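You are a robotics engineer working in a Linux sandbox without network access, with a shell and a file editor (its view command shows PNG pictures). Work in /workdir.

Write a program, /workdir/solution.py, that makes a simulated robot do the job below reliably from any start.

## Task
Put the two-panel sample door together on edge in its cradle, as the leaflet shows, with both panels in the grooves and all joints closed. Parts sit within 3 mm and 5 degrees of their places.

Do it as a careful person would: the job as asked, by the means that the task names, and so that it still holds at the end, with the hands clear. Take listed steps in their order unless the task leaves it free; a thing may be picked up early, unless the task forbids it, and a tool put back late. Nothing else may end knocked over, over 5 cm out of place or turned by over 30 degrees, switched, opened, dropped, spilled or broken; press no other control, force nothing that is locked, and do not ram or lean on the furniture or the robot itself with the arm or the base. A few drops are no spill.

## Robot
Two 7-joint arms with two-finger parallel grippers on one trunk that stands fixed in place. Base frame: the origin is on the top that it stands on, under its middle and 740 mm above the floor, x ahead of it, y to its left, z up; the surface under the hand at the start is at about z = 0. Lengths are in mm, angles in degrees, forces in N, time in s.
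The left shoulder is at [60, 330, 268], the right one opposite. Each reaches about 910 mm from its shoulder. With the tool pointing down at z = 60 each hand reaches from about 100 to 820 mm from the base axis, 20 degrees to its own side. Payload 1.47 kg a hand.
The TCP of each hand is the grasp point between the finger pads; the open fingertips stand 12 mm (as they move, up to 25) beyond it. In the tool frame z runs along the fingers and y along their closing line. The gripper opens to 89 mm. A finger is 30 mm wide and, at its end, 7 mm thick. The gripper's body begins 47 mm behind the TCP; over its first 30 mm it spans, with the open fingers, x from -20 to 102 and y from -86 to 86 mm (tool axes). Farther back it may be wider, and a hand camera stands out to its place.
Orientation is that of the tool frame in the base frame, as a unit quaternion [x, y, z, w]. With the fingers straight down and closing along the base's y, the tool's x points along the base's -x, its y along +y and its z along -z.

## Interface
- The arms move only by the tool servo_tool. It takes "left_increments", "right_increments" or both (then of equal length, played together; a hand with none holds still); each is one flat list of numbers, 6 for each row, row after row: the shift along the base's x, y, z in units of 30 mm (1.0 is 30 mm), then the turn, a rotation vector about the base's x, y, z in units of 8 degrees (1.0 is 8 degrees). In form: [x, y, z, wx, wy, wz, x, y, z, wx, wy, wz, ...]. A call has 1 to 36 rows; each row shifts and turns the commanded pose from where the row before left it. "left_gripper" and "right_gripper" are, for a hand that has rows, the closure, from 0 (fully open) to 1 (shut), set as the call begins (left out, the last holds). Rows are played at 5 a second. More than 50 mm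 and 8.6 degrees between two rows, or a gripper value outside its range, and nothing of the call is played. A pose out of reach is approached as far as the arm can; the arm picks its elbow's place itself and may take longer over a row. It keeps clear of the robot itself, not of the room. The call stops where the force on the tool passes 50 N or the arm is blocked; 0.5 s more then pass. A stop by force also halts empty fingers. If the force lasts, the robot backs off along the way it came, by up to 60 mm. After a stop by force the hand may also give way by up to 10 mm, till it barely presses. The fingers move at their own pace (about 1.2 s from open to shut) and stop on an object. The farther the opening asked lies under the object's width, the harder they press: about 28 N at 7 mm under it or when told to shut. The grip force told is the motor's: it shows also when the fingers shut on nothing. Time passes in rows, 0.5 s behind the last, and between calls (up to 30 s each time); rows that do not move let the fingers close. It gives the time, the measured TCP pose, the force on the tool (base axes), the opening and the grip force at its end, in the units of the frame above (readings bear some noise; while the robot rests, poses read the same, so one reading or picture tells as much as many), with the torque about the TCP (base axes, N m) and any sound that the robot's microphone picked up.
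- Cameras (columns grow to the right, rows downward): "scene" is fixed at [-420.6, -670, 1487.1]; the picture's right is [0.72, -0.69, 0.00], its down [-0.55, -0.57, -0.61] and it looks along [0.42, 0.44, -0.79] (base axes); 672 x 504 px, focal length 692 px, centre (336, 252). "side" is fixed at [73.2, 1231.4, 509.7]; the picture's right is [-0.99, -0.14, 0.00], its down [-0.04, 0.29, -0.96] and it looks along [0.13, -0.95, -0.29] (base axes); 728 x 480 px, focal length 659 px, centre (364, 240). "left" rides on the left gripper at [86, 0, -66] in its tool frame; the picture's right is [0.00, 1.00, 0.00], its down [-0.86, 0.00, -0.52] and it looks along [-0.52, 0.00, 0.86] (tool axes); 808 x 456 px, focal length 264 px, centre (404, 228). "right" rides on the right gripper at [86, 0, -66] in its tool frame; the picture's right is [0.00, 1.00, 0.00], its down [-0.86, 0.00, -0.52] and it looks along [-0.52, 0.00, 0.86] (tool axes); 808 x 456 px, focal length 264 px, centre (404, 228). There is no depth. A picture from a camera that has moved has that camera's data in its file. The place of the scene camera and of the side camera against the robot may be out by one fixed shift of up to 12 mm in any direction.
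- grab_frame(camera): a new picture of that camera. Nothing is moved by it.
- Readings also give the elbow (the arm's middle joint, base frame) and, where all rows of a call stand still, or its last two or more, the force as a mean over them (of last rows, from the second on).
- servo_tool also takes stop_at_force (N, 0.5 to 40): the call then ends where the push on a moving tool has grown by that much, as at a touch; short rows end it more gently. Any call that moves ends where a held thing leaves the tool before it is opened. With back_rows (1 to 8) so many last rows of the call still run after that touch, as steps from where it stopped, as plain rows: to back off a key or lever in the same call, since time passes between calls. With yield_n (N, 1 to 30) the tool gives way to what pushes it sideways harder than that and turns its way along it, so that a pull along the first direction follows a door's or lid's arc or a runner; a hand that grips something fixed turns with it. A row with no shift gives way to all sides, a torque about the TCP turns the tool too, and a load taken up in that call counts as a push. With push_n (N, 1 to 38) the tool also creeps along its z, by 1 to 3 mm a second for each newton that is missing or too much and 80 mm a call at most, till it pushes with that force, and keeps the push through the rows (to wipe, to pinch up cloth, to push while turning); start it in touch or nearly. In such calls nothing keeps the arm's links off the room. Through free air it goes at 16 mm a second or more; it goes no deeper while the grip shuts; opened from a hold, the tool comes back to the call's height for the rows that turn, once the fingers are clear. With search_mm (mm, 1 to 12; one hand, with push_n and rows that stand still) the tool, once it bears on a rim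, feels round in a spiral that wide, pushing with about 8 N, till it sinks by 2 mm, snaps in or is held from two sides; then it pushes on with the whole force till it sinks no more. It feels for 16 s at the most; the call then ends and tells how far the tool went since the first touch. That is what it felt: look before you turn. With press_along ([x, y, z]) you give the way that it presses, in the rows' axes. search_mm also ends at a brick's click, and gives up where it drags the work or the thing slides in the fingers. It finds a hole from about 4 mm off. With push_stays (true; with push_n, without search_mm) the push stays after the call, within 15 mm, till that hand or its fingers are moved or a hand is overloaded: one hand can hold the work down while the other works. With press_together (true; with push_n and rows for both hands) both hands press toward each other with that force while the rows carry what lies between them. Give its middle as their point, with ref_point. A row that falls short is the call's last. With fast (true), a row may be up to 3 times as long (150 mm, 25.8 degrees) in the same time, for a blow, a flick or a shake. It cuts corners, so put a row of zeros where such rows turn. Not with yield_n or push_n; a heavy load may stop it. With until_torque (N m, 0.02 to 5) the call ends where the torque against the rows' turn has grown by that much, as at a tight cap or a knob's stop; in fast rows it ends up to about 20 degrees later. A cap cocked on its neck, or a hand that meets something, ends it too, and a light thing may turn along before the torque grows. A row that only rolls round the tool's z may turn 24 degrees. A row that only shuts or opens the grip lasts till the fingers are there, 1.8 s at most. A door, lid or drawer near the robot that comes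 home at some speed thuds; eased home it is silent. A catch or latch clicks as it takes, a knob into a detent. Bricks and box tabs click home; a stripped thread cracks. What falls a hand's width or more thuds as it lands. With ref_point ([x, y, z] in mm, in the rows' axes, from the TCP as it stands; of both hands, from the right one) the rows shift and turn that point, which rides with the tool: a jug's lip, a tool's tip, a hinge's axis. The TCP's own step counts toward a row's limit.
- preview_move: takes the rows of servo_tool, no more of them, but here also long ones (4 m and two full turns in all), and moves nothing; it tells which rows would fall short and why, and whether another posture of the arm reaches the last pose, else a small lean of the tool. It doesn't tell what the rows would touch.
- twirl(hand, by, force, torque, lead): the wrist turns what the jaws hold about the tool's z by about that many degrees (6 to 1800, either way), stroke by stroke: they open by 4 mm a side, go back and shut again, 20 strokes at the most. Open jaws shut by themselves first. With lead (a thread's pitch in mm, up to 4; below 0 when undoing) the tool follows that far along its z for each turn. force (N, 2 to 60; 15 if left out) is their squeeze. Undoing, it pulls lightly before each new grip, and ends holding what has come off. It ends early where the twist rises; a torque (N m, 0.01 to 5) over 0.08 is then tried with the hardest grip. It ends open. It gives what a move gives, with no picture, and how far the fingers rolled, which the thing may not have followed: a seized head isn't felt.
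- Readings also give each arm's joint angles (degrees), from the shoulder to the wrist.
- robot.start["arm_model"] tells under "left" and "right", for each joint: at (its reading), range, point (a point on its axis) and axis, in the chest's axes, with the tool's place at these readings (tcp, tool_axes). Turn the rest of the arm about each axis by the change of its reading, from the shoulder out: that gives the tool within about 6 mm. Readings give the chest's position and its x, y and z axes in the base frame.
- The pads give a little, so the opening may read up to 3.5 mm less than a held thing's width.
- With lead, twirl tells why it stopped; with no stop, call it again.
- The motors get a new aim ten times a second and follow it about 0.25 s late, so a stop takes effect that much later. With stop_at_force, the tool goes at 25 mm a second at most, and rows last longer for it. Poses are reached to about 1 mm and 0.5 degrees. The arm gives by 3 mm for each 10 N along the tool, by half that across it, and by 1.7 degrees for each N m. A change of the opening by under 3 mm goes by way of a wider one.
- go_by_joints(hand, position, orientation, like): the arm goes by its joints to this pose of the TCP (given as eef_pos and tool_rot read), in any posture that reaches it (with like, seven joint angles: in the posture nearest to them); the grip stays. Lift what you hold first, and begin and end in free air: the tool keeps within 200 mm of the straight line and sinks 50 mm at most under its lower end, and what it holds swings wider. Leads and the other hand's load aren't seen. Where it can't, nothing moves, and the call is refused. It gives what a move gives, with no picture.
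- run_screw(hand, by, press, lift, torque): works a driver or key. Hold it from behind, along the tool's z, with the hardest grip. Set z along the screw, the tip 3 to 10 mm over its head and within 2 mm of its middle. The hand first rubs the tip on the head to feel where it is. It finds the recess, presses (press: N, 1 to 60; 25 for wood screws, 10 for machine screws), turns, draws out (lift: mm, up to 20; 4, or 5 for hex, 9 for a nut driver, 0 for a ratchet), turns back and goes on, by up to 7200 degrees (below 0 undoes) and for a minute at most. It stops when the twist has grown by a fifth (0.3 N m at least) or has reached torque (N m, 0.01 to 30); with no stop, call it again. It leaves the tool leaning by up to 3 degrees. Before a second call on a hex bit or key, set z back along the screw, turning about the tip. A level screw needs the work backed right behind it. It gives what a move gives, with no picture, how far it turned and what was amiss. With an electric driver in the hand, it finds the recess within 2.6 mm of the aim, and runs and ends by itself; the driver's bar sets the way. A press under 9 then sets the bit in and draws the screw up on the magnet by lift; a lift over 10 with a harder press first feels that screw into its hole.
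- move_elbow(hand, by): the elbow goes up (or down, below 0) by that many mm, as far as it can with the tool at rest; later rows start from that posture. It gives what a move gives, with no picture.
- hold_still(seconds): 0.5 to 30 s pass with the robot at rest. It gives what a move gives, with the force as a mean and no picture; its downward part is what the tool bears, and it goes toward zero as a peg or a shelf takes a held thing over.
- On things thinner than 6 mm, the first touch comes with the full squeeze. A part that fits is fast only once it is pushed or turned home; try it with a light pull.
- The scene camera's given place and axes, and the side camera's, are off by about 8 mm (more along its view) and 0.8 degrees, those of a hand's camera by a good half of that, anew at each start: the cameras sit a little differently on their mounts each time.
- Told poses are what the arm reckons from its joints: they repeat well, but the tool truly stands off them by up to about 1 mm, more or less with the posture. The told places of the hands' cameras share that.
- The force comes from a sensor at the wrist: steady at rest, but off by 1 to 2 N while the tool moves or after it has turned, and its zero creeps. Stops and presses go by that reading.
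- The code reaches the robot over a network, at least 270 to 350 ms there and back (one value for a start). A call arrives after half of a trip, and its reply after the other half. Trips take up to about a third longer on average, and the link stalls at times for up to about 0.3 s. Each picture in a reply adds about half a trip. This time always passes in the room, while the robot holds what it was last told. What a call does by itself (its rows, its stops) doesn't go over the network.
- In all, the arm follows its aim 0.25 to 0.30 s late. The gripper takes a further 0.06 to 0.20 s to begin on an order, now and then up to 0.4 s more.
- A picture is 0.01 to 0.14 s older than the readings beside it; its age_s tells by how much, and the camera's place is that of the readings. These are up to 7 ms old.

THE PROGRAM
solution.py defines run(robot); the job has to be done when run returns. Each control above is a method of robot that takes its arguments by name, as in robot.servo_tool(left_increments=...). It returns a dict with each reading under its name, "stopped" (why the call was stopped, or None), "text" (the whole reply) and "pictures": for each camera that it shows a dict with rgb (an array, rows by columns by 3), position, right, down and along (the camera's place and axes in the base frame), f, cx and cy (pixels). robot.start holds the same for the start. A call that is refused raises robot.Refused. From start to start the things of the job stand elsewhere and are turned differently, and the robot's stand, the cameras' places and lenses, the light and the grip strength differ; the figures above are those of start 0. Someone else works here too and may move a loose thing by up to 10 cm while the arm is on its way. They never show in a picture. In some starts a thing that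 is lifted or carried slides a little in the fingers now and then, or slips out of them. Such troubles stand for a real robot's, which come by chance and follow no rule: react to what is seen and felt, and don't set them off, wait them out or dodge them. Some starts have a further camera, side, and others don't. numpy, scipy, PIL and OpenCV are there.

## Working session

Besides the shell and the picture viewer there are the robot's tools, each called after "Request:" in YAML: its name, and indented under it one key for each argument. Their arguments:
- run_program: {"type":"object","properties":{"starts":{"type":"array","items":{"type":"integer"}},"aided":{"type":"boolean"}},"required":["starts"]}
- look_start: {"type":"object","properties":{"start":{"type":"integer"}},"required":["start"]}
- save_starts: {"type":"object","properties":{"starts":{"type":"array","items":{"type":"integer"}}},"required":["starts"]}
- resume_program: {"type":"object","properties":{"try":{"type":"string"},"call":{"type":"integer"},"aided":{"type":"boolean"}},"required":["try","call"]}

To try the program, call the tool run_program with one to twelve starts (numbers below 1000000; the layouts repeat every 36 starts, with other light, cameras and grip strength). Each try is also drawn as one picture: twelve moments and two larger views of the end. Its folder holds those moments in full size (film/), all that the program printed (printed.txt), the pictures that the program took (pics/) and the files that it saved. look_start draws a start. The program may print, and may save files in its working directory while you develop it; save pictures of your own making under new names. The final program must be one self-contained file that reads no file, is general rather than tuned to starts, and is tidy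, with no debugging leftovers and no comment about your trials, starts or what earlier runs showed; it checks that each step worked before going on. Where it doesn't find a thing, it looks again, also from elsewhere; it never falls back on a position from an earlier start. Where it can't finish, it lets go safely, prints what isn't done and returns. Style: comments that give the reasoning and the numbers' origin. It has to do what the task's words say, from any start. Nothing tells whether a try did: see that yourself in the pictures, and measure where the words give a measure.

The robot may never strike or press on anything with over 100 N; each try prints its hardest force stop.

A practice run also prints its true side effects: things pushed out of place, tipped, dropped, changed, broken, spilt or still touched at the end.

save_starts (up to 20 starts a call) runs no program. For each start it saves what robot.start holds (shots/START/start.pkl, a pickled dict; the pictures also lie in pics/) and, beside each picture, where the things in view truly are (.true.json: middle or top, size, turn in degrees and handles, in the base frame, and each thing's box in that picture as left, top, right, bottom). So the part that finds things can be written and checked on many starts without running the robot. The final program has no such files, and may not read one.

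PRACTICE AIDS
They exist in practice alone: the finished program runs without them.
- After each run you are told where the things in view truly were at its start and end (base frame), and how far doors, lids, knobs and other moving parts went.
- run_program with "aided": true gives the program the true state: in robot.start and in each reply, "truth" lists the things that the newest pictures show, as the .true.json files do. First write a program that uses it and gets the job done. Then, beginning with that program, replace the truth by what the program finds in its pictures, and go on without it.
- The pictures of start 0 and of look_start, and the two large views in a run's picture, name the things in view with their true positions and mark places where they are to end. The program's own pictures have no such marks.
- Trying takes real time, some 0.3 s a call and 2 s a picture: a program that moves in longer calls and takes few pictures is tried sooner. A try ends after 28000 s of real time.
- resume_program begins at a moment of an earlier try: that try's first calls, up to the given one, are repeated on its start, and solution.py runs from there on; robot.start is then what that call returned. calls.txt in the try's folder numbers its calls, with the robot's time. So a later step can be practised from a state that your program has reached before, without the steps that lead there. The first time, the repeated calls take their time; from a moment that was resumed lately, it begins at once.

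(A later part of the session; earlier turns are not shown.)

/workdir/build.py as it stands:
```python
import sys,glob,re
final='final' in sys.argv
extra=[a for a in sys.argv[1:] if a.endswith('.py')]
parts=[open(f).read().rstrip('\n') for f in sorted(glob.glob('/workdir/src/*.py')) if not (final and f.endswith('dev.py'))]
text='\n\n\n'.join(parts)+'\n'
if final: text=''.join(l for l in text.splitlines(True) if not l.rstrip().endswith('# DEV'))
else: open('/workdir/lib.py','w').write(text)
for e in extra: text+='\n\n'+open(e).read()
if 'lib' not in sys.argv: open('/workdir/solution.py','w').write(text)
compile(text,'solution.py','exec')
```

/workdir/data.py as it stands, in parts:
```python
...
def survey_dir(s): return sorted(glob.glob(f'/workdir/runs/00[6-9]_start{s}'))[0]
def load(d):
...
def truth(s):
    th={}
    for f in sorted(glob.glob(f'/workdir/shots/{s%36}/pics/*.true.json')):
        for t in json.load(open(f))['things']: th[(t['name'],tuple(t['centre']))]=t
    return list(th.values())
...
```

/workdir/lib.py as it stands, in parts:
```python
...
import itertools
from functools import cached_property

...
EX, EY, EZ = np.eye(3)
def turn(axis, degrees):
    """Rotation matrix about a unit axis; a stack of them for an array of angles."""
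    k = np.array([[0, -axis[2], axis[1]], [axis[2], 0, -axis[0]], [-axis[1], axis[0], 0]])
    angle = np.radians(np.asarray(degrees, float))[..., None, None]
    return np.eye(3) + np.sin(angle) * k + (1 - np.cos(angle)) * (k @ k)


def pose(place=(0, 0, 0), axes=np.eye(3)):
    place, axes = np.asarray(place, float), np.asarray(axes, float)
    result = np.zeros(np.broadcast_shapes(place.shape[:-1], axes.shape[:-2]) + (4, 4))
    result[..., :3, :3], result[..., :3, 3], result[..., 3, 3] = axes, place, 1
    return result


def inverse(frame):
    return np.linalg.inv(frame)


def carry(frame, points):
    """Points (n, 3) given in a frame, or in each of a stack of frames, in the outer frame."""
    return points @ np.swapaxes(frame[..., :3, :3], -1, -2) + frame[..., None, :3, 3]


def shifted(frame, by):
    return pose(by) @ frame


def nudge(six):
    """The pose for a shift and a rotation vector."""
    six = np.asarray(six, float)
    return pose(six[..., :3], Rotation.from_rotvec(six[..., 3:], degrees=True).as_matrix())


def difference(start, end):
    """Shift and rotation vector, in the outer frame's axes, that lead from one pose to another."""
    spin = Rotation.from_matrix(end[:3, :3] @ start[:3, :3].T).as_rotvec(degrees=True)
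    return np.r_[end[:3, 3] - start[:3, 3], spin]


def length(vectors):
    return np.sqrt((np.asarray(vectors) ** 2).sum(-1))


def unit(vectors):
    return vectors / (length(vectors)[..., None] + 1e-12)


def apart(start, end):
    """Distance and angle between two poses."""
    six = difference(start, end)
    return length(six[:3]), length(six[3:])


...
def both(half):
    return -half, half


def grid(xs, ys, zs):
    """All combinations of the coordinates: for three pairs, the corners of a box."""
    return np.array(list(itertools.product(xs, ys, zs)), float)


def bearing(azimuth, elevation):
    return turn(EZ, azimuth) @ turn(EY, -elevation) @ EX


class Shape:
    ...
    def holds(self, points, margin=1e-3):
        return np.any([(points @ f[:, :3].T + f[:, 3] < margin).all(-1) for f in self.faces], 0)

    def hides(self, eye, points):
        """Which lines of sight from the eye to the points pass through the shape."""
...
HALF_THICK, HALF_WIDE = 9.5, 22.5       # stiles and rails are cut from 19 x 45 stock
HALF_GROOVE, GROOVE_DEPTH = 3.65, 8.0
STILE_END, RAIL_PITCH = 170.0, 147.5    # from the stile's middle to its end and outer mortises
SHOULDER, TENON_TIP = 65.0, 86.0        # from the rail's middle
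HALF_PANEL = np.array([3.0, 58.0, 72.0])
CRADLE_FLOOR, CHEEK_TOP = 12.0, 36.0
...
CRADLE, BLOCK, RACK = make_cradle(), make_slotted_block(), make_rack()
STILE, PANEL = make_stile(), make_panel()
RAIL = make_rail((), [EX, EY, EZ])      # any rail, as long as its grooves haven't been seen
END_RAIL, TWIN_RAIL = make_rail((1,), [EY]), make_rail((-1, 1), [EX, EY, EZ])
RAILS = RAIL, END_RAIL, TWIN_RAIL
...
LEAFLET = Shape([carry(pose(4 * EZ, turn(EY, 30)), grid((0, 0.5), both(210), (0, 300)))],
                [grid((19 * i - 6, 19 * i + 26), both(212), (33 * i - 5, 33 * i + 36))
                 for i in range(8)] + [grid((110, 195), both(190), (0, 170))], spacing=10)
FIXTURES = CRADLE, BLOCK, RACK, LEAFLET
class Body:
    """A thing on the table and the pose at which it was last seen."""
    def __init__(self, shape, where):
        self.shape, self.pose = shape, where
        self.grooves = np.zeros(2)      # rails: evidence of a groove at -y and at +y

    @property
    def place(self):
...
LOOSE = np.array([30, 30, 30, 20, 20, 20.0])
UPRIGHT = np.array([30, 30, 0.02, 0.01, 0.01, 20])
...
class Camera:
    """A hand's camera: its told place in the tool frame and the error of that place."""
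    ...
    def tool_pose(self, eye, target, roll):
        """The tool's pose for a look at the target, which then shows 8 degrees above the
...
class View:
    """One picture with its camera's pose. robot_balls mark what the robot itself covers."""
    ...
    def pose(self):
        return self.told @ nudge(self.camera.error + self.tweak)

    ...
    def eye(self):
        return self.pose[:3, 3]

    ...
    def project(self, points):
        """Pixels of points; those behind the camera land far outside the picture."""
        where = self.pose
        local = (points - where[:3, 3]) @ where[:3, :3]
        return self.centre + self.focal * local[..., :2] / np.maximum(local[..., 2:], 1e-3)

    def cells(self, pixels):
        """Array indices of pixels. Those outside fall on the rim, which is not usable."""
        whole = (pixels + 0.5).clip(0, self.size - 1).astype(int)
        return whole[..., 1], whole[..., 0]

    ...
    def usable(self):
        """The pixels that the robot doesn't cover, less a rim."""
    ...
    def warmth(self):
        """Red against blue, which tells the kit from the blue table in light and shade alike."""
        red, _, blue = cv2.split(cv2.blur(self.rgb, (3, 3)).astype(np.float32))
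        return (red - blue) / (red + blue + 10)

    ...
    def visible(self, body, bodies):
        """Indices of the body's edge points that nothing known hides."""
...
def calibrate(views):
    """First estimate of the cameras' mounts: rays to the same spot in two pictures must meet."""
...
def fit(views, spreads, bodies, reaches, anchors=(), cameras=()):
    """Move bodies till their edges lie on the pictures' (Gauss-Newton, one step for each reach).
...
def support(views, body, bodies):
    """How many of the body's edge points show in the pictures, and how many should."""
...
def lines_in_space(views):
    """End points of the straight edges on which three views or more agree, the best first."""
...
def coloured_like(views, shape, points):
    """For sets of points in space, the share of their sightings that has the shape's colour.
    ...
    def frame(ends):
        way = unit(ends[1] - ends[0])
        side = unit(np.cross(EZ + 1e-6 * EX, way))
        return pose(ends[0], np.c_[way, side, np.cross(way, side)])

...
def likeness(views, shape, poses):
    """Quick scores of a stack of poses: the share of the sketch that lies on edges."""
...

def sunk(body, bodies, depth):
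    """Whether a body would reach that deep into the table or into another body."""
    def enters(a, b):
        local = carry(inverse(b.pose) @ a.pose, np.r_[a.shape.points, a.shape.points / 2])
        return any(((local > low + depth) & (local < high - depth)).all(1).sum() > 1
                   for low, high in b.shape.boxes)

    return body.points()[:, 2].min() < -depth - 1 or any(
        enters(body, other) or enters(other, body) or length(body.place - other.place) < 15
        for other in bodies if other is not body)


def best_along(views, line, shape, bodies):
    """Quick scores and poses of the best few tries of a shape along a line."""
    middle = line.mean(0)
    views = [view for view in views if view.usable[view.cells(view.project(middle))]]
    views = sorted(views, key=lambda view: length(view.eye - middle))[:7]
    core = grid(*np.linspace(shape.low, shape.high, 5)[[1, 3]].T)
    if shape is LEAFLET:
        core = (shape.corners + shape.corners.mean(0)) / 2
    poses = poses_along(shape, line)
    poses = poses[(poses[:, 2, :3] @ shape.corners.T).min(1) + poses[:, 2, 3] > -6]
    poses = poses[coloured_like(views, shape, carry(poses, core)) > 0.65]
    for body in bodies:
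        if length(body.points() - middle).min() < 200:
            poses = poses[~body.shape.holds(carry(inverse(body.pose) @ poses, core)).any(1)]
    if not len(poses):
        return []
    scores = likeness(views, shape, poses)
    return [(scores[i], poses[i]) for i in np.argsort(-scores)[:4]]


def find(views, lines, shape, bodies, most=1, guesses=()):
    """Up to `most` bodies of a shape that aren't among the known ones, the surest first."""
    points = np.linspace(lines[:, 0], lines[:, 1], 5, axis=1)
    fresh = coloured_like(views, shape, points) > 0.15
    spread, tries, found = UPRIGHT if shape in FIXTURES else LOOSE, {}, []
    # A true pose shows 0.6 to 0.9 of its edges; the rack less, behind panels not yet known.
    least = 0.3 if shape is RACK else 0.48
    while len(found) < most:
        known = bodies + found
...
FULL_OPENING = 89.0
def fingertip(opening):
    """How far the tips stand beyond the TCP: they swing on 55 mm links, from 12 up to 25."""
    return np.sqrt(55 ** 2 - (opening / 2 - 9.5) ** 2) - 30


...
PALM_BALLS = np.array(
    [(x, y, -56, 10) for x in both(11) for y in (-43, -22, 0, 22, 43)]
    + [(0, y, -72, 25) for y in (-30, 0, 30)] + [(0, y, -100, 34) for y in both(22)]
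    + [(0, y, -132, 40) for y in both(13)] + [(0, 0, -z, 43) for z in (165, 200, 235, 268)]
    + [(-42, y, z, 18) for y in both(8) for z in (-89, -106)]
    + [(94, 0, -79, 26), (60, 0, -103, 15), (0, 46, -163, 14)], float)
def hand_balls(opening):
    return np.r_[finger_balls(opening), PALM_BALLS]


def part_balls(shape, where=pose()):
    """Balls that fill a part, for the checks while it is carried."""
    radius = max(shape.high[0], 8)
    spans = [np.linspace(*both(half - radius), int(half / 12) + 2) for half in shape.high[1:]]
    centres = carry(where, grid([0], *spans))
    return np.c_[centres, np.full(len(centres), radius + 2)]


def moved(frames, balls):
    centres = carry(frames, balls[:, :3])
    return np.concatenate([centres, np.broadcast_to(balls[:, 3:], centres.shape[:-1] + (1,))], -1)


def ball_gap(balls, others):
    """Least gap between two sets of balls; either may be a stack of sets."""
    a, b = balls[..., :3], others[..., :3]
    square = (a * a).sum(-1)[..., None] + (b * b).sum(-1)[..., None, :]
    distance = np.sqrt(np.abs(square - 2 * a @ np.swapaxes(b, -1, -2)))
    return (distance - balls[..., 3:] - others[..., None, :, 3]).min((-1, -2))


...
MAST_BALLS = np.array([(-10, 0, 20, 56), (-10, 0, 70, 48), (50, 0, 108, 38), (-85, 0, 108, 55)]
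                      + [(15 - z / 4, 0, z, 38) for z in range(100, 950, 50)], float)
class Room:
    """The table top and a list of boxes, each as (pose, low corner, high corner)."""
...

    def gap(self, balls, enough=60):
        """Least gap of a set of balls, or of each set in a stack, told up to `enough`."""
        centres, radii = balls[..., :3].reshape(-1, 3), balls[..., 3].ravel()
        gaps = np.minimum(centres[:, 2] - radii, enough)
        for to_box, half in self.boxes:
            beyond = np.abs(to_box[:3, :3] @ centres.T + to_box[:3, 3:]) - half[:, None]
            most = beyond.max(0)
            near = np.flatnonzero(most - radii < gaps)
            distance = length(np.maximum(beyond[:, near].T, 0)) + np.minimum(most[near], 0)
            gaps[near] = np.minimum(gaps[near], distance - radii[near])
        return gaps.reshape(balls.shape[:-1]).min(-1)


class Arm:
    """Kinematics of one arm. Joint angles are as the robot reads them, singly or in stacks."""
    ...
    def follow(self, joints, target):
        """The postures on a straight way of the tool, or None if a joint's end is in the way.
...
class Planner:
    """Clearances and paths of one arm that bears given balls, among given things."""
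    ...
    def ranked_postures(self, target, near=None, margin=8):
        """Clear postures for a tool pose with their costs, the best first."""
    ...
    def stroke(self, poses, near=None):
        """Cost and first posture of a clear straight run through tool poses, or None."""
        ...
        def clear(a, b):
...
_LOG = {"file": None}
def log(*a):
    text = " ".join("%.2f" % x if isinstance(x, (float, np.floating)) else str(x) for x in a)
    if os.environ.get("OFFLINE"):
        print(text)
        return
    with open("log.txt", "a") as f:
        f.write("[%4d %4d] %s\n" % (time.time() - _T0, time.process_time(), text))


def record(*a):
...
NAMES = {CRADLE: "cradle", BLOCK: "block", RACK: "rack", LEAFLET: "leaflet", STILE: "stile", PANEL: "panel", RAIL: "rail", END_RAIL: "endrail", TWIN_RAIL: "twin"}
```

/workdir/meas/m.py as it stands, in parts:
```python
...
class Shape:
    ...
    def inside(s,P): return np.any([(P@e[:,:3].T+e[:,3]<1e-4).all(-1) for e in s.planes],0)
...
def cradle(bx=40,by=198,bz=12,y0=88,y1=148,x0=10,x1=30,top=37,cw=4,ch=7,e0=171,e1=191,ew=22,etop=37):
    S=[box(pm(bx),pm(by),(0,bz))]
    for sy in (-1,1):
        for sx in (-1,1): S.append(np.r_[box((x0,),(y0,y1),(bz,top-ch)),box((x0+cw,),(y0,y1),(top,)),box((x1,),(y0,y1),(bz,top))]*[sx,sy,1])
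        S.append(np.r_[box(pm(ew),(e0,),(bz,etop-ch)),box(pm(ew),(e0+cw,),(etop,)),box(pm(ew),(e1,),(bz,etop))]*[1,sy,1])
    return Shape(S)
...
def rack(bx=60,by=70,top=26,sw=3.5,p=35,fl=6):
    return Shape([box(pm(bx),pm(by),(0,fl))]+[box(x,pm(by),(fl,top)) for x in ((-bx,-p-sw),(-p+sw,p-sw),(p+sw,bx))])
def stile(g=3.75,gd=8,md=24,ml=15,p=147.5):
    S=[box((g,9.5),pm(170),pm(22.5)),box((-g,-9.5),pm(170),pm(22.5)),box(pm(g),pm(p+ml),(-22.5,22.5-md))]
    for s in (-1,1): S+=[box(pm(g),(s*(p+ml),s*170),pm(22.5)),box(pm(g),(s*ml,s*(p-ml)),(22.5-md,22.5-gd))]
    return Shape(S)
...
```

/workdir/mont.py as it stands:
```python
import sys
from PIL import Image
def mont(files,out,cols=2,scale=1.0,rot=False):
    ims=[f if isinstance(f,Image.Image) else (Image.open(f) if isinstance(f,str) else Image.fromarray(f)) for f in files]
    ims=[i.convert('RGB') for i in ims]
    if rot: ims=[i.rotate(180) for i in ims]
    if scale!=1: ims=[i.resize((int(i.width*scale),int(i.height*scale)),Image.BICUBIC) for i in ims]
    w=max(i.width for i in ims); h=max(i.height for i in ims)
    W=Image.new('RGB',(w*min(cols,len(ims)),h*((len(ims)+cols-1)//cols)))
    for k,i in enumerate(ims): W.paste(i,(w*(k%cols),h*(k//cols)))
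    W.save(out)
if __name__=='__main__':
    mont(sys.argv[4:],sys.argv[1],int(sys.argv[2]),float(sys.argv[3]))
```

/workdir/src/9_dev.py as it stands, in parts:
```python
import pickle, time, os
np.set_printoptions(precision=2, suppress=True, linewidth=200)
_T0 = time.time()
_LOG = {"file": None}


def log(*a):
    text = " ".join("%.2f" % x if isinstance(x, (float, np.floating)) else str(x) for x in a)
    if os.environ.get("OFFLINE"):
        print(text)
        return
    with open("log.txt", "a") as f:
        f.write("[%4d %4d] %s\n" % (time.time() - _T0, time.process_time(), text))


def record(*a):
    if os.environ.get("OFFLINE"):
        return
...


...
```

View /workdir/v/a.png

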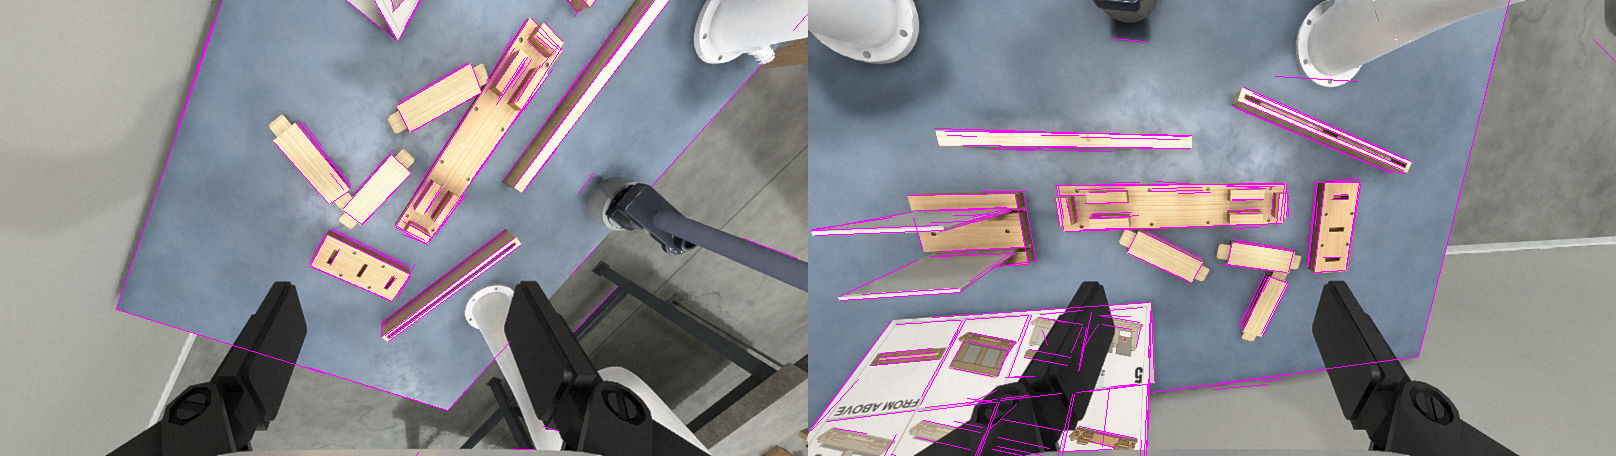

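```bash
cd /workdir && python3 - <<'E'
s=open('src/2_vision.py').read()
a=s.index("def sunk(");b=s.index("def best_along")
s=s[:a]+'''def sunk(body, bodies, depth):
    """Whether a body would reach that deep into the table or into another body."""
    def enters(a, b):
        local = carry(inverse(b.pose) @ a.pose, np.r_[a.shape.points, a.shape.points / 2])
        if b.shape in RAILS:        # grooves and mortises may well hold something
            local = local[np.abs(local[:, 1]) < HALF_WIDE - GROOVE_DEPTH - depth]
        elif b.shape is STILE:
            local = local[local[:, 2] < -depth]
        return any(((local > low + depth) & (local < high - depth)).all(1).sum() > 1
                   for low, high in b.shape.boxes)

    return body.points()[:, 2].min() < -depth - 1 or any(
        enters(body, other) or enters(other, body)
        or (other.shape is body.shape is PANEL and length(body.place - other.place) < 25)
        for other in bodies if other is not body)


'''+s[b:]
a=s.index("def find(views")
s=s[:a]+'''def best_fit(views, shape, poses, bodies, spread):
    """Fit a shape from each of some poses; the body that explains most edges, if any does.

    A true pose shows 0.6 to 0.9 of its edges. A panel's faint sides show less, and so does
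    the rack while the panels in it aren't known.
    """
    least = {RACK: 0.3, PANEL: 0.42}.get(shape, 0.5)
    best, most = None, 15
    for where in poses:
        body = Body(shape, where)
        for reaches in ((5, 4, 3), (2, 1.5, 1.5)):
            fit(views, {body: spread}, bodies, reaches)
        shown, expected = support(views, body, bodies)
        body.share = shown / (expected + 1)
        if shown - least * expected > most and not sunk(body, bodies, 2.5):
            best, most = body, shown - least * expected
    return best


def distinct(shape, poses, count, by):
    """The first few of some poses that put the shape at least so far from one another."""
    kept = []
    for where in poses:
        corners = carry(where @ np.array(shape.twins), grid(*zip(shape.low, shape.high)))
        if all(length(corners - other).max(1).min() > by for _, other in kept):
            kept.append((where, corners[0]))
            if len(kept) == count:
                break
    return [where for where, _ in kept]


def find(views, lines, shape, bodies, most=1):
    """Up to `most` bodies of a shape that aren't among the known ones, the surest first."""
    points = np.linspace(lines[:, 0], lines[:, 1], 5, axis=1)
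    fresh, tries, found = coloured_like(views, shape, points) > 0.15, {}, []
    while len(found) < most:
        known = bodies + found
        for body in known:
            margin = 12 if body.shape is LEAFLET else 2
            fresh &= body.shape.holds(carry(inverse(body.pose), points), margin).mean(1) < 0.7
        for i in np.flatnonzero(fresh):
            if i not in tries and sum(bool(tries[j]) for j in tries if fresh[j]) < 40:
                tries[i] = best_along(views, lines[i], shape, known)
        ranked = sorted(itertools.chain(*tries.values()), key=lambda entry: -entry[0])
        poses = (where for _, where in ranked if not sunk(Body(shape, where), found, 4))
        body = best_fit(views, shape, distinct(shape, poses, 10, 6), known,
                        UPRIGHT if shape in FIXTURES else LOOSE)
        if body is None:
            break
        found.append(body)
    return found


def find_near(views, shape, guess, bodies, spread, pivot=(0, 0, 0)):
    """The body at about a guessed pose, or None. spread: how far it may be off, in its own
    axes, where it turns about the pivot."""
    random, pivot, pool = np.random.default_rng(0), pose(pivot), guess[None]
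    for scale in (1, 0.4, 0.15):
        steps = pivot @ nudge(random.normal(size=(400, 6)) * spread * scale) @ inverse(pivot)
        pool = np.r_[pool, pool[np.arange(400) % len(pool)] @ steps]
        pool = pool[np.argsort(-likeness(views, shape, pool))]
        pool = np.array(distinct(shape, pool, 8, 2))
    return best_fit(views, shape, [guess, *pool[:3]], bodies, 3 * np.array(spread, float))


def groove_signs(views, body, bodies):
    """Evidence for (above 0) or against a groove in each narrow side of a rail or stile.

    Across a plain side the brightness runs evenly; a groove breaks it by a fifth or more.
    """
    wide, long = (EZ, EY) if body.shape is STILE else (EY, EZ)
    across = np.linspace(-6, 6, 9)
    signs = np.zeros(2)
    for view, (i, side) in itertools.product(views, enumerate(both(1))):
        local = (side * (HALF_WIDE + 0.3) * wide + np.linspace(-55, 55, 23)[:, None, None] * long
                 + across[:, None] * EX)
        points = carry(body.pose, local)
        pixels = view.project(points)
        shows = view.usable[view.cells(pixels)].ravel()
        for other in bodies:
            back = inverse(other.pose)
            shows &= ~other.shape.hides(carry(back, view.eye[None])[0],
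                                        carry(back, points.reshape(-1, 3)))
        rows = shows.reshape(-1, 9).all(1)
        (u, v), (du, dv) = unit(pixels[12, 4] - pixels[10, 4]), pixels[11, -1] - pixels[11, 0]
        breadth = abs(u * dv - v * du)      # under 4 pixels, blur mixes the side with the rest
        if rows.sum() > 5 and breadth > 4:
            profile = cv2.remap(view.rgb[..., 0], pixels[rows].astype(np.float32), None,
                                cv2.INTER_LINEAR).mean(0)
            uneven = np.ptp(profile - np.linspace(*profile[[0, -1]], 9)) / profile.mean()
            GROOVE_LOG.append((i, breadth, uneven, profile, rows.mean()))  # DEV
            signs[i] += rows.mean() * min(1, (breadth - 4) / 4) * np.clip(uneven / 0.14 - 1, -1, 1)
    return signs
'''
open('src/2_vision.py','w').write(s)
open('src/9_dev.py','a').write("GROOVE_LOG = []\n")
E
python3 build.py lib; cat > t4.py <<'E'
from data import *
import lib
SH={v:k for k,v in NAMES.items()}
allg=[]
for s in range(36):
    cams,views,R=load(survey_dir(s)); F,E=pickle.load(open(f'meas/found{s}.pkl','rb')); T=truth(s)
    for h in cams: cams[h].error=E[h]
    B=[Body(SH[n],p) for n,p in F if n!='panel']; rack=[b for b in B if b.shape is RACK][0]; o='%2d'%s
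    ref=np.array([t['centre'] for t in T if 'primed' in t['name']]); t0=time.time()
    for x in both(32):
        b=find_near(views,PANEL,rack.pose@pose((x,0,78)),B,(1.5,4,0.1,0.05,3,0.5),(0,0,-62))
        if b: B.append(b); o+=' %s %d'%((b.place-ref[length(ref-b.place).argmin()]).round(1),b.share*100)
        else: o+=' NONE'
    o+=' %.1fs '%(time.time()-t0)
    for b in B:
        t=min(T,key=lambda t:length(t['centre']-b.place))
        if b.shape is STILE: o+=' ok' if (b.pose[2,2]>0)==(t['tilt']<90) else ' FLIP'
        if b.shape is RAIL:
            GROOVE_LOG.clear(); g=groove_signs(views,b,B); o+=' %s%s'%(t['name'][0],g.round(1))
            allg+=[(s,t['name'][0],int(g.argmax()==x[0]),)+x for x in GROOVE_LOG]
    print(o)
pickle.dump(allg,open('meas/g.pkl','wb'))
E
python3 t4.py
```

```text
 0 [-0.2 -0.5 -0.3] 67 [ 0.3 -0.5 -0.1] 69 1.4s  ok ok d[ 0.  -0.3] d[-1.5  2. ] t[0. 0.]
 1 [-1.9 -0.8  0.4] 79 [-1.2 -0.8  0.5] 74 1.5s  ok ok d[0.  0.6] d[ 0. -0.] t[0.4 0.6]
 2 [-1.6  0.4  0.2] 77 [-0.8  0.6  0.3] 77 1.4s  ok ok d[4.7 0. ] t[0.5 0. ] d[5.4 0. ]
 3 [0.  0.4 0.5] 76 [0.7 1.4 0.5] 72 1.3s  ok ok d[-0.3  0.4] d[0. 0.] t[0.2 0. ]
 4 [-1.2  0.6  0.9] 76 [-1.1  0.7  0.7] 77 1.3s  ok ok t[0.  1.3] d[-0.   1.2] d[0. 0.]
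 5 [-1.8  0.5 -0.3] 66 [-1.7  1.2  0.2] 72 1.2s  ok ok d[0. 0.] d[-0.2  0.2] t[0.3 0. ]
 6 [-1.8  1.8  0.2] 64 [-2.1  2.3  0.4] 61 1.3s  ok ok d[0. 0.] t[0.1 0.4] d[-0.1  0. ]
 7 [-0.7  0.4  0.3] 73 [-0.5 -0.4  0.1] 65 1.4s  ok ok d[0. 0.] d[-0.5  0.8] t[0.7 0.1]
 8 [0.1 0.1 0.1] 75 [0.5 0.2 0.2] 73 1.3s  ok ok d[0. 0.] d[ 0.  -0.1] t[0.  0.6]
 9 [-0.8  0.6  0.3] 62 [-0.1  0.3  0.4] 63 1.4s  ok ok d[0. 0.] d[0. 0.] t[0.1 0. ]
10 [-0.9  0.2  0.2] 75 [-0.3 -0.3  0.6] 75 1.4s  ok ok t[0. 0.] d[0. 0.] d[2. 0.]
11 [-1.3  0.2  0.1] 70 [-1.3  1.2 -0.1] 71 1.3s  ok ok d[1.1 0. ] d[-0.1  0. ] t[0.  0.2]
12 [1.7 0.5 0.8] 76 [ 0.8 -0.3  0.5] 71 1.5s  ok ok t[2.2 0. ] d[1.1 0. ] d[0. 0.]
13 [-0.6  0.2 -0. ] 72 [-1.  -1.1 -0.1] 67 1.4s  ok ok t[0. 0.] d[0. 0.] d[0. 0.]
14 [-0.6 -1.4  0.6] 71 [-0.8 -0.7  0.5] 72 1.3s  ok ok t[0. 0.] d[-0.1  0.1] d[0.2 0. ]
15 [-0.7 -0.1  0.1] 59 [ 0.1 -0.3  0.7] 60 1.4s  ok ok d[0.  1.7] t[0. 0.] d[0. 0.]
16 [ 0.1 -0.4 -0.3] 79 [-0.2 -0.  -0. ] 80 1.2s  ok ok d[-0.3  0.2] t[0. 0.] d[0. 0.]
17 [-0.1 -0.3 -0. ] 73 [-0.6 -0.7  0.2] 71 1.3s  ok ok d[0. 0.] t[5.2 0. ] d[0. 0.]
18 [-0.2  0.6  0.6] 76 [-1.   1.1  1.1] 77 1.3s  ok ok d[ 0.7 -0.1] t[0. 0.] d[0. 0.]
19 [-0.3  0.7  0.4] 63 [-0.3  0.3  0.2] 71 1.3s  ok ok d[0. 0.] d[ 0. -0.]
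20 [-0.3  0.3  0.6] 67 [-1.   1.2  1. ] 70 1.5s  ok ok d[0.6 0. ] t[0. 0.] d[0. 0.]
21 [ 0.5  0.7 -0.2] 59 [-1.   0.7 -0.6] 59 1.5s  ok ok d[0. 0.] t[0. 0.] d[6.1 0. ]
22 [ 0.6 -0.1 -0.4] 60 [-0.6 -1.5 -0.1] 55 1.3s  ok ok t[0.6 0. ] d[0.  0.2] d[-2.9  0. ]
23 [-2.5  0.1  0.4] 63 [-2.   0.6  0.2] 68 1.2s  ok ok d[0. 0.] d[-0.1  0.2] t[0.1 1. ]
24 [0.4 1.4 0.6] 68 [-0.9  1.5  0.4] 72 1.5s  ok ok d[0. 0.] d[ 0.  -0.5] t[0. 0.]
25 [ 0.1 -0.9 -0.7] 68 [ 0.8 -0.2  0.9] 70 1.5s  ok ok d[0.9 0. ] t[0.  0.3] d[-0.6  0. ]
26 [-1.5  0.5  0.3] 66 [-1.   1.1  0.3] 68 1.3s  ok ok d[0. 0.] t[0. 0.] d[ 0.  -0.4]
27 [ 0.3 -0.7 -0.4] 67 [-0.  -0.3  0.2] 67 1.4s  ok ok t[0.1 0.4] d[-0.3  1. ] d[-0.2  0.3]
28 [-0.1  0.7  0.4] 60 [-0.2  0.9  0.1] 58 1.5s  ok ok d[-0.1  0. ] d[-0.9  0. ] t[0. 0.]
29 [ 1.1 -0.3  0.1] 67 [ 1.2 -0.4  0. ] 73 1.4s  ok ok d[0.6 0. ] t[0. 0.] d[0. 0.]
30 [-0.   0.3  0.5] 58 [-0.6 -0.5 -0.6] 58 1.4s  ok ok d[0. 0.] d[-0.2  0.1] t[0.5 0.5]
31 [-0.8 -0.6  0.6] 82 [-0.3 -0.8  0.8] 80 1.2s  ok ok d[-0.   1.3] t[1.  0.6] d[-0.2  0.4]
32 [-0.9  0.3  0.7] 74 [-0.3 -0.4  0.6] 69 1.4s  ok ok d[0. 0.] d[0.  1.3] t[0. 0.]
33 [-1.1  0.3  0.3] 71 [-0.2  0.7  0.6] 65 1.5s  ok ok d[0. 0.] d[0.  4.2] t[0.  0.8]
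34 [-0.  -0.6  0.1] 75 [-0.6  0.3  0.4] 77 1.3s  ok ok d[0.7 0. ] d[ 0.3 -0.7] t[0. 0.]
35 [-0.7  0.5  0.2] 71 [0.2 2.2 0.5] 67 1.3s  ok ok d[-0.3  0. ] d[0. 0.] t[0.  0.2]
```

```bash
cd /workdir && cat > src/4_robot.py <<'E'
# ----------------------------------------------------------------------------------------------
# The robot: checked moves and aimed pictures.
# ----------------------------------------------------------------------------------------------

PARKED = np.array([-75.0, -30, 0, 110, 0, 100, 0])      # hand high up, out on the arm's own side
ROW_UNITS = np.array([30, 30, 30, 8, 8, 8])


class Trouble(Exception):
    """A step didn't go as planned. The job goes on from what a new look shows."""


class Hand:
    """One arm with its gripper and camera."""

    def __init__(self, name, bench):
        self.name, self.bench = name, bench
        self.arm = Arm(bench.state["arm_model"][name], bench.state["chest position"])
        self.camera = Camera(bench.state["pictures"][name], self.tool)
        self.aim = self.tool                    # the commanded pose, from which new rows count
        self.held, self.grip = None, None       # a body, and its pose in the tool frame

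    def reading(self, what):
        return np.array(self.bench.state[f"{self.name}_{what}"], float)

    @property
    def tool(self):
        axes = Rotation.from_quat(self.reading("tool_rot")).as_matrix()
        return pose(self.reading("eef_pos"), axes)

    @property
    def joints(self):
        return self.reading("joint angles")

    @property
    def opening(self):
        return float(self.reading("opening").clip(0, FULL_OPENING))

    @property
    def other(self):
        return next(hand for hand in self.bench.hands if hand is not self)

    def tool_balls(self):
        load = [part_balls(self.held.shape, self.grip)] if self.held else []
        return np.concatenate([hand_balls(self.opening)] + load)

    def balls(self, joints):
        """The whole arm in a posture, with what it holds."""
        hand = moved(self.arm.tool(joints), self.tool_balls())
        return np.concatenate([self.arm.column, *self.arm.balls(joints), hand[hand[:, 3] > 5]])

    def planner(self, other_postures=None, without=()):
        """A planner among the things, with the other arm as it stands or in given postures."""
        others = [self.other.balls(joints) for joints in other_postures or [self.other.joints]]
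        return Planner(self.arm, self.tool_balls(), self.bench.room(without),
                       np.concatenate([MAST_BALLS, *others]))

    def travel(self, goal):
        """Go by the joints to a posture, round all that is known to be in the way."""
        if np.abs(goal - self.joints).max() < 6 and max(apart(self.aim, self.arm.tool(goal))) < 2:
            return
        path = self.planner().path(self.joints, goal, self.bench.random)
        if path is None:
            raise Trouble(f"the {self.name} arm finds no clear way")
        here, ahead = path[0], path[1:]
        while ahead:
            # go_by_joints runs the joints evenly only while the tool keeps within 200 mm of the
            # straight line and sinks by less than 50: halve the legs till they are well inside.
            tips = self.arm.tool(np.linspace(here, ahead[0], 15))[:, :3, 3]
            bow = length(tips - np.linspace(tips[0], tips[-1], 15)).max()
            if bow > 110 or tips[[0, -1], 2].min() - tips[:, 2].min() > 25:
                ahead.insert(0, (here + ahead[0]) / 2)
                continue
            here = ahead.pop(0)
            target = self.arm.tool(here)
            stop = self.bench.call(
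                "go_by_joints", hand=self.name, like=here.tolist(), position=target[:3, 3].tolist(),
                orientation=Rotation.from_matrix(target[:3, :3]).as_quat().tolist())
            log("    leg", self.name, target[:3, 3].round(), here.round(), "off %.0f" % np.abs(self.joints - here).max(), "of", len(path) - 1, "open", self.opening, stop or "")  # DEV
            self.aim = self.tool if stop else target
            if stop or np.abs(self.joints - here).max() > 45:
                raise Trouble(f"the {self.name} arm didn't arrive ({stop})")

    def park(self):
        self.travel(PARKED)

    def slide(self, target, step=20, **options):
        """Move the tool straight to a pose, by `step` mm a row; returns why it stopped, if so."""
        six = difference(self.aim, target)
        count = int(max(length(six[:3]) / step, length(six[3:]) / min(step, 6))) + 1
        for done in range(0, count, 36):
            rows = (six / count / ROW_UNITS).tolist() * min(36, count - done)
            stop = self.bench.call("servo_tool", **{f"{self.name}_increments": rows}, **options)
            log("    slide", self.name, six.round(1), "left", difference(self.tool, target).round(1), "F", self.reading("wrist_force"), "open", self.opening, stop or "")  # DEV
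            if stop:
                self.aim = self.tool
                return stop
        self.aim = target
        return None

    def open_to(self, opening):
        closure = float(np.clip(1 - opening / FULL_OPENING, 0, 1))
        self.bench.call("servo_tool", **{f"{self.name}_increments": [0] * 6,
                                         f"{self.name}_gripper": closure})
        log("    open_to", opening, "->", self.opening, "grip", self.reading("grip_force"), "F", self.reading("wrist_force"))  # DEV

    def snap(self):
        self.bench.call("hold_still", seconds=0.5)      # the picture must match the told pose
        picture = self.bench.robot.grab_frame(camera=self.name)["pictures"][self.name]
        covers = [MAST_BALLS[:4]]
        for hand in self.bench.hands:
            covers += [hand.arm.column, hand.arm.balls(hand.joints)[1] - (0, 0, 0, 8),
                       moved(hand.tool, hand_balls(hand.opening))]
        record("view", self.name, picture, np.concatenate(covers), self.bench.state, [(NAMES[b.shape], b.pose) for b in self.bench.bodies])  # DEV
        return View(self.camera, picture, np.concatenate(covers))

    def vantage(self, target, eyes, planner):
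        """Cost and posture for the best of some looks at a target, or None.

        eyes: pairs of a cost and a place for the camera.
        """
        best, usable = None, 0
        for wish, eye in sorted(eyes, key=lambda entry: entry[0]):
            if usable == 6 or (best and wish > best[0]):
                break
            sight = np.c_[np.linspace(target + 45 * unit(eye - target), eye, 40), np.zeros(40)]
            if min(planner.room.gap(sight), ball_gap(sight, planner.robot_balls),
                   ball_gap(sight, self.arm.column)) < 2:
                continue
            found = []
            for roll in range(0, 360, 30):
                tool = self.camera.tool_pose(eye, target, roll)
                if planner.room.gap(moved(tool, planner.tool_balls)) > 28:
                    found += planner.ranked_postures(tool, self.joints, margin=22)[:1]
            usable += bool(found)
            for cost, joints in found:
                if best is None or wish + cost < best[0]:
                    best = wish + cost, joints
        return best
E
cat > src/5_bench.py <<'E'
# ----------------------------------------------------------------------------------------------
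# The bench: what is known of the things, and the looks that keep it up to date.
# ----------------------------------------------------------------------------------------------

# Camera places (x, y) and the spots they look at, for a first look at all that the arms reach.
OVERVIEW = {
    "left": [(500, 130, 380, 200), (240, 50, 300, 130), (300, 350, 300, 350),
             (530, 450, 390, 450), (430, 740, 360, 640), (170, 660, 260, 620)],
    "right": [(170, -580, 280, -480), (480, -520, 380, -420), (300, -280, 330, -280),
              (530, -180, 390, -150), (220, -50, 330, -50), (380, 150, 380, 150)]}
OVERVIEW_HEIGHT = 470       # the fingers then pass 70 above the leaflet, the tallest thing
KIT = (STILE, 2), (PANEL, 2), (RAIL, 3)
FAR = 2000


def block(xs, ys, zs):
    """A box along the base's axes, for a Room."""
    return (pose(), *np.array([xs, ys, zs], float).T)


class Bench:
    """The robot and what is known of the things around it."""

    def __init__(self, robot):
        self.robot, self.state = robot, robot.start
        self.random = np.random.default_rng(0)
        self.hands = [Hand("left", self), Hand("right", self)]
        self.bodies, self.cradle, self.overview, self.extent = [], None, [], None
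        # Till they have been seen, anything may stand on the table, and a wall right behind it.
        self.fences = [block((200, FAR), both(FAR), (0, 275)),
                       block((680, FAR), both(FAR), (0, FAR))]

    def call(self, control, **arguments):
        """Run one of the robot's controls; returns why it was stopped, or None."""
        try:
            self.state = getattr(self.robot, control)(**arguments)
        except self.robot.Refused as refusal:
            raise Trouble(f"{control} was refused: {refusal}") from None
        watch(self, control)  # DEV
        return self.state["stopped"]

    def room(self, without=()):
        without = [*without, *(hand.held for hand in self.hands)]
        return Room(self.fences + [(body.pose, *box) for body in self.bodies
                                   if body not in without for box in body.shape.boxes])

    def having(self, *shapes):
        return [body for body in self.bodies if body.shape in shapes]

    def parts(self):
        return self.having(STILE, PANEL, *RAILS)

    def missing(self):
        """The shapes of which not all parts are known, and how many of each are wanting."""
        wanting = [(shape, count - len(self.having(*(RAILS if shape is RAIL else [shape]))))
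                   for shape, count in KIT]
        return [(shape, count) for shape, count in wanting if count > 0]

    def look_over(self, jitter=0):
        """Pictures of the whole table. Their rolls differ, which lets the mounts be measured."""
        views = []
        for hand in self.hands:
            hand.other.park()
            used = np.zeros(3)
            for x, y, *spot in OVERVIEW[hand.name]:
                eye = np.r_[self.random.normal((x, y), jitter), OVERVIEW_HEIGHT]
                planner, found = hand.planner(), []
                for roll in range(0, 360, 30):
                    tool = hand.camera.tool_pose(eye, np.r_[spot, 0], roll)
                    if planner.room.gap(moved(tool, planner.tool_balls)) > 25:
                        found += [(cost + used @ tool[:3, 1] / 2, joints) for cost, joints
                                  in planner.ranked_postures(tool, hand.joints, margin=20)[:1]]
                if found:
                    hand.travel(min(found, key=lambda entry: entry[0])[1])
                    views.append(hand.snap())
                    used += hand.tool[:3, 1]
        return views

    def look(self, target, direction, distance, hands=None, leeway=25):
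        """A picture of a target from about a direction, by whichever hand gets there best.

        Returns a list of that one view, or an empty one if there is no such place.
        """
        sides = unit(np.cross(direction, (0.01, 0.02, 1))) @ turn(direction, np.arange(0, 360, 45))
        eyes = [(off / 20 + 2 * (scale - 1), target + scale * distance * turn(side, off) @ direction)
                for scale in (1, 1.25, 1.6) for off in (0, leeway / 2, leeway)
                for side in sides[:8 if off else 1]]
        found = []
        for hand in hands or self.hands:
            vantage = hand.vantage(target, eyes, hand.planner([PARKED]))
            if vantage:
                must_park = np.abs(hand.other.joints - PARKED).max() > 10
                found.append((vantage[0] + 0.3 * must_park, hand, vantage[1]))
        if not found:
            log("  no look at", target, direction)  # DEV
            return []
        _, hand, joints = min(found, key=lambda entry: entry[0])
        hand.other.park()
        hand.travel(joints)
        return [hand.snap()]

    def look_round(self, target, count, elevation, distance, hands=None):
        first = self.random.uniform(0, 360)
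        return [view for i in range(count) for view in
                self.look(target, bearing(first + 360 * i / count, elevation), distance, hands)]

    def lines(self, views):
        """The lines in space at this job's end of the table; another job's things lie beyond."""
        lines = lines_in_space(views)
        return lines[(np.abs(lines - self.cradle.place) < 610).all((1, 2))]

    def survey(self):
        """Find the cradle, measure the cameras' mounts on it, and find all the rest."""
        for hand in self.hands:
            hand.slide(shifted(hand.aim, max(0, 350 - hand.aim[2, 3]) * EZ))
        views, cameras = self.overview, [hand.camera for hand in self.hands]
        for jitter in (0, 40):
            views += self.look_over(jitter)
            calibrate(views)
            self.bodies = find(views, lines_in_space(views), CRADLE, [])
            if not self.bodies:
                continue
            self.cradle = self.bodies[0]
            if self.cradle.pose[0, 0] < 0:
                self.cradle.pose = self.cradle.pose @ CRADLE.twins[1]
            fit(views, {self.cradle: UPRIGHT}, [], (3, 2, 2, 1.5, 1.5), cameras=cameras)
            lines = self.lines(views)
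            for shape in (LEAFLET, BLOCK, RACK):
                self.bodies += find(views, lines, shape, self.bodies)
            if len(self.bodies) == len(FIXTURES):
                break
        if self.cradle is None:
            raise Trouble("the cradle is nowhere to be seen")
        self.find_parts(views, lines)
        self.fence_in()
        # Close pictures pin the mounts down along the view, where the high ones can't.
        close = [view for hand in self.hands[::-1]
                 for view in self.look_round(self.cradle.place, 3, 55, 250, [hand])]
        spreads = {body: UPRIGHT if body.shape in FIXTURES else LOOSE
                   for body in self.having(CRADLE, STILE, RAIL)}
        fit(views + close, spreads, self.bodies, (4, 3, 2, 2, 1.5, 1.5), cameras=cameras)
        log("surveyed", [c.error for c in cameras], self.extent, *[(NAMES[b.shape], b.place.round(1)) for b in self.bodies])  # DEV

    def fence_in(self):
        """Measure the table's blue top. The wall stands at its far edge."""
        spots = self.cradle.place + grid(range(-500, 600, 10), range(-570, 800, 10), [0])
        blue = 0
        for view in self.overview:
            cells = view.cells(view.project(spots))
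            blue = blue + (view.usable[cells] & (view.warmth[cells] < view.camera.table_warmth + 0.04))
        self.extent = np.percentile(spots[blue >= 3, :2], (0.5, 99.5), axis=0)
        self.fences = [block((self.extent[1, 0], FAR), both(FAR), (0, FAR)),
                       block((150, FAR), (-FAR, self.extent[0, 1] - 10), (0, 60)),
                       block((330, FAR), (-FAR, self.extent[0, 1] - 100), (0, 275))]

    def find_parts(self, views, lines):
        """Add the missing parts that the views show."""
        for rack, side in itertools.product(self.having(RACK), both(32)):
            # A panel in a slot of the rack can only lean, and slide along the slot.
            if len(self.having(PANEL)) < 2:
                panel = find_near(views, PANEL, rack.pose @ pose((side, 0, 78)), self.bodies,
                                  (1.5, 6, 0.1, 0.05, 3, 0.5), pivot=(0, 0, -62))
                self.bodies += [panel] if panel else []
        for shape, count in self.missing():
            self.bodies += find(views, lines, shape, self.bodies, count)

    def search(self, places):
        """Look for the missing parts round some places, and then all over the table."""
        for place in [*places, None, None]:
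            if not self.missing():
                return
            views = (self.look_over(40) if place is None
                     else self.look_round(np.r_[place[:2], 20], 5, 62, 400))
            if len(views) > 2:
                self.recheck(views)
                self.find_parts(views, self.lines(views))
            log("searched", place, *[(NAMES[b.shape], b.place.round(1)) for b in self.parts()])  # DEV

    def recheck(self, views, parts=None):
        """Refit the resting parts that the views cover, and forget those that have gone."""
        for part in parts or self.parts():
            covering = [view for view in views if len(view.visible(part, self.bodies)) > 40
                        and length(view.eye - part.place) < 650]
            if len(covering) < 2:
                continue
            seen = find_near(covering, part.shape, part.pose,
                             [body for body in self.bodies if body is not part], (2, 2, 2, 1, 1, 1))
            log("  recheck", NAMES[part.shape], len(covering), part.place, seen and (difference(part.pose, seen.pose), round(seen.share, 2)))  # DEV
            if seen:
                part.pose = seen.pose
            else:
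                self.bodies.remove(part)

    def inspect(self, part, hands=None):
        """Measure a part closely, from both sides."""
        flat = abs(part.pose[2, 0]) > 0.7
        upright = part.shape in RAILS and abs(part.pose[2, 2]) > 0.7
        across = unit(part.pose[:3, 1 if upright or (flat and part.shape in RAILS) else 2 * flat]
                      * (1, 1, 0))
        distance = 230 if part.shape is STILE else 190
        views = [view for side in both(1) for view in
                 self.look(part.place, unit(side * across + EZ), distance, hands)]
        if len(views) < 2:
            views += self.look_round(part.place, 3, 65, distance + 40)
        self.recheck(views, [part])
        if part not in self.bodies:
            raise Lost(part.place)
        return views

    def tell_rails_apart(self):
        """Look at the rails' sides till it is clear which one has two grooves, and where the
        other two have theirs."""
        rails = self.having(*RAILS)
        for attempt in range(7):
            # The best reading with each rail as the twin, and how close the runner-up comes.
            gains = np.array([rail.grooves.min() for rail in rails] + [0.0] * (len(rails) < 3))
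            twin = gains.argmax()
            doubts = [np.ptp(rail.grooves) for i, rail in enumerate(rails) if i != twin]
            unknown = [rail for rail in rails if rail.shape is RAIL]
            if min(np.ptp(np.sort(gains)[-2:]), *doubts) > 0.9 or not unknown:
                break
            rail = min(unknown, key=lambda rail: (rail.looks, np.abs(rail.grooves).min()))
            rail.grooves += groove_signs(self.inspect(rail), rail, self.bodies)
            rail.looks += 1
        log("grooves", *[(r.place.round(), r.grooves) for r in rails])  # DEV
        for i, rail in enumerate(rails):
            if rail.grooves[0] > rail.grooves[1]:
                rail.pose = rail.pose @ pose(axes=turn(EZ, 180))
            rail.shape, rail.grooves = ((TWIN_RAIL, np.array([9.0, 9])) if i == twin
                                        else (END_RAIL, np.array([-9.0, 9])))


class Lost(Trouble):
    """A part is no longer where it was."""

    def __init__(self, place):
        super().__init__("a part is no longer where it was")
        self.place = place
E
cat > src/6_grasp.py <<'E'
# ----------------------------------------------------------------------------------------------
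# Grasps. A grasp is the tool's pose in the part's frame. One is picked that suits both where
# the part lies and where it has to go: a flat rail, say, is taken with the tool leaning by
# 45 degrees, and stands upright once the tool leans by 45 degrees the other way.
# ----------------------------------------------------------------------------------------------

LIFT = 70           # straight way up from a grasp, and down to one
PAD = grid(np.linspace(-15, 15, 7), [0], np.linspace(-36, 0, 9))      # from the fingertip

Transfer = namedtuple("Transfer", "cost hand grasp width goal rise pick place")
Stroke = namedtuple("Stroke", "opening joints")     # the fingers and the arm above a grasp


@cache
def grasps_of(shape):
    """Grasps with enough of the pads on the part, as arrays: poses, widths and costs."""
    half = shape.boxes[0][1]
    long = half.argmax()
    own = Room([(pose(FAR * EZ), *box) for box in shape.boxes])     # far above the Room's table
    found = []
    for closing in np.flatnonzero(2 * half < FULL_OPENING - 20):
        spans = [np.linspace(*both(0.8 * size), 15 if size > 100 else 11) for size in half]
        spans[closing] = [0]
        axis, width = np.eye(3)[closing], 2 * half[closing]
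        for angle, side in itertools.product(range(0, 360, 15), both(1)):
            along = turn(axis, angle) @ np.eye(3)[long]
            at_tips = pose(grid(*spans), np.c_[np.cross(side * axis, along), side * axis, along])
            pads, tools = carry(at_tips, PAD), at_tips @ pose(-fingertip(width) * EZ)
            touching = (np.abs(pads) < half).all(-1)
            good = (touching.mean(1) > 0.18) & (own.gap(moved(shifted(tools, FAR * EZ), PALM_BALLS)) > 8)
            if closing:     # across the width, the pads must bear on both lips of a groove
                good &= (touching & (pads[..., 0] > 5.5)).any(1) & (touching & (pads[..., 0] < -5.5)).any(1)
            middle = (pads * touching[..., None]).sum(1) / (touching.sum(1, keepdims=True) + 1e-9)
            costs = 2 * np.maximum(0, 0.7 - touching.mean(1)) + length(middle) / 70
            found.append((tools[good], np.full(good.sum(), width), costs[good]))
    return [np.concatenate(column) for column in zip(*found)]


def raised(tools, by):
    """Tool poses lifted as straight up as the plane of their pads allows."""
    closing = tools[..., :3, 1]
    return pose(by * unit(EZ - closing * closing[..., 2:])) @ tools


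def finger_room(room, tools, width):
    """For grasp poses: the best opening to come and go with, and the least gap that it leaves."""
    holding = room.gap(moved(tools, hand_balls(width)), 10)
    plays, gaps = np.array([12, 7, 4]), []
    for play in plays:
        way = np.array([raised(tools, by) for by in (0, 15, 35, LIFT)])
        gap = room.gap(moved(way, hand_balls(width + 2 * play)), 10).min(0)
        gaps.append(np.minimum(np.minimum(gap, holding), play - 1) + play / 50)
    return width + 2 * plays[np.argmax(gaps, 0)], np.max(gaps, 0)


def plan_transfer(bench, part, goal, rise, hands=None):
    """The best way to take a part to a goal pose, onto which it comes straight down from
    `rise` above; None if no grasp suits both."""
    grasps, widths, costs = grasps_of(part.shape)
    room, options = bench.room([part]), []
    for twin, width in itertools.product(part.shape.twins, np.unique(widths)):
        picks, places = part.pose @ grasps, goal @ twin @ grasps
        # The tool must point down by 25 degrees or more, or the wrist would meet the table.
        index = np.flatnonzero((widths == width) & (np.maximum(picks, places)[:, 2, 2] < -0.42))
        if not len(index):
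            continue
        (opening, gap), (release, release_gap) = (finger_room(room, tools[index], width)
                                                  for tools in (picks, places))
        gap = np.minimum(gap, release_gap)
        total = costs[index] + 1.5 / np.maximum(gap, 0.1) + 4 + 2 * (picks + places)[index, 2, 2]
        best = {}       # for each direction of the tool, the best place on the part
        for i in np.argsort(total):
            if gap[i] > 1.7:
                best.setdefault(grasps[index[i], :3, :3].tobytes(),
                                (total[i], grasps[index[i]], width, goal @ twin, opening[i], release[i]))
        options += best.values()
    planners = {hand: hand.planner([PARKED], [part]) for hand in hands or bench.hands}
    best = None
    for cost, grasp, width, end, opening, release in sorted(options, key=lambda entry: entry[0]):
        if best and cost + 0.5 > best.cost:
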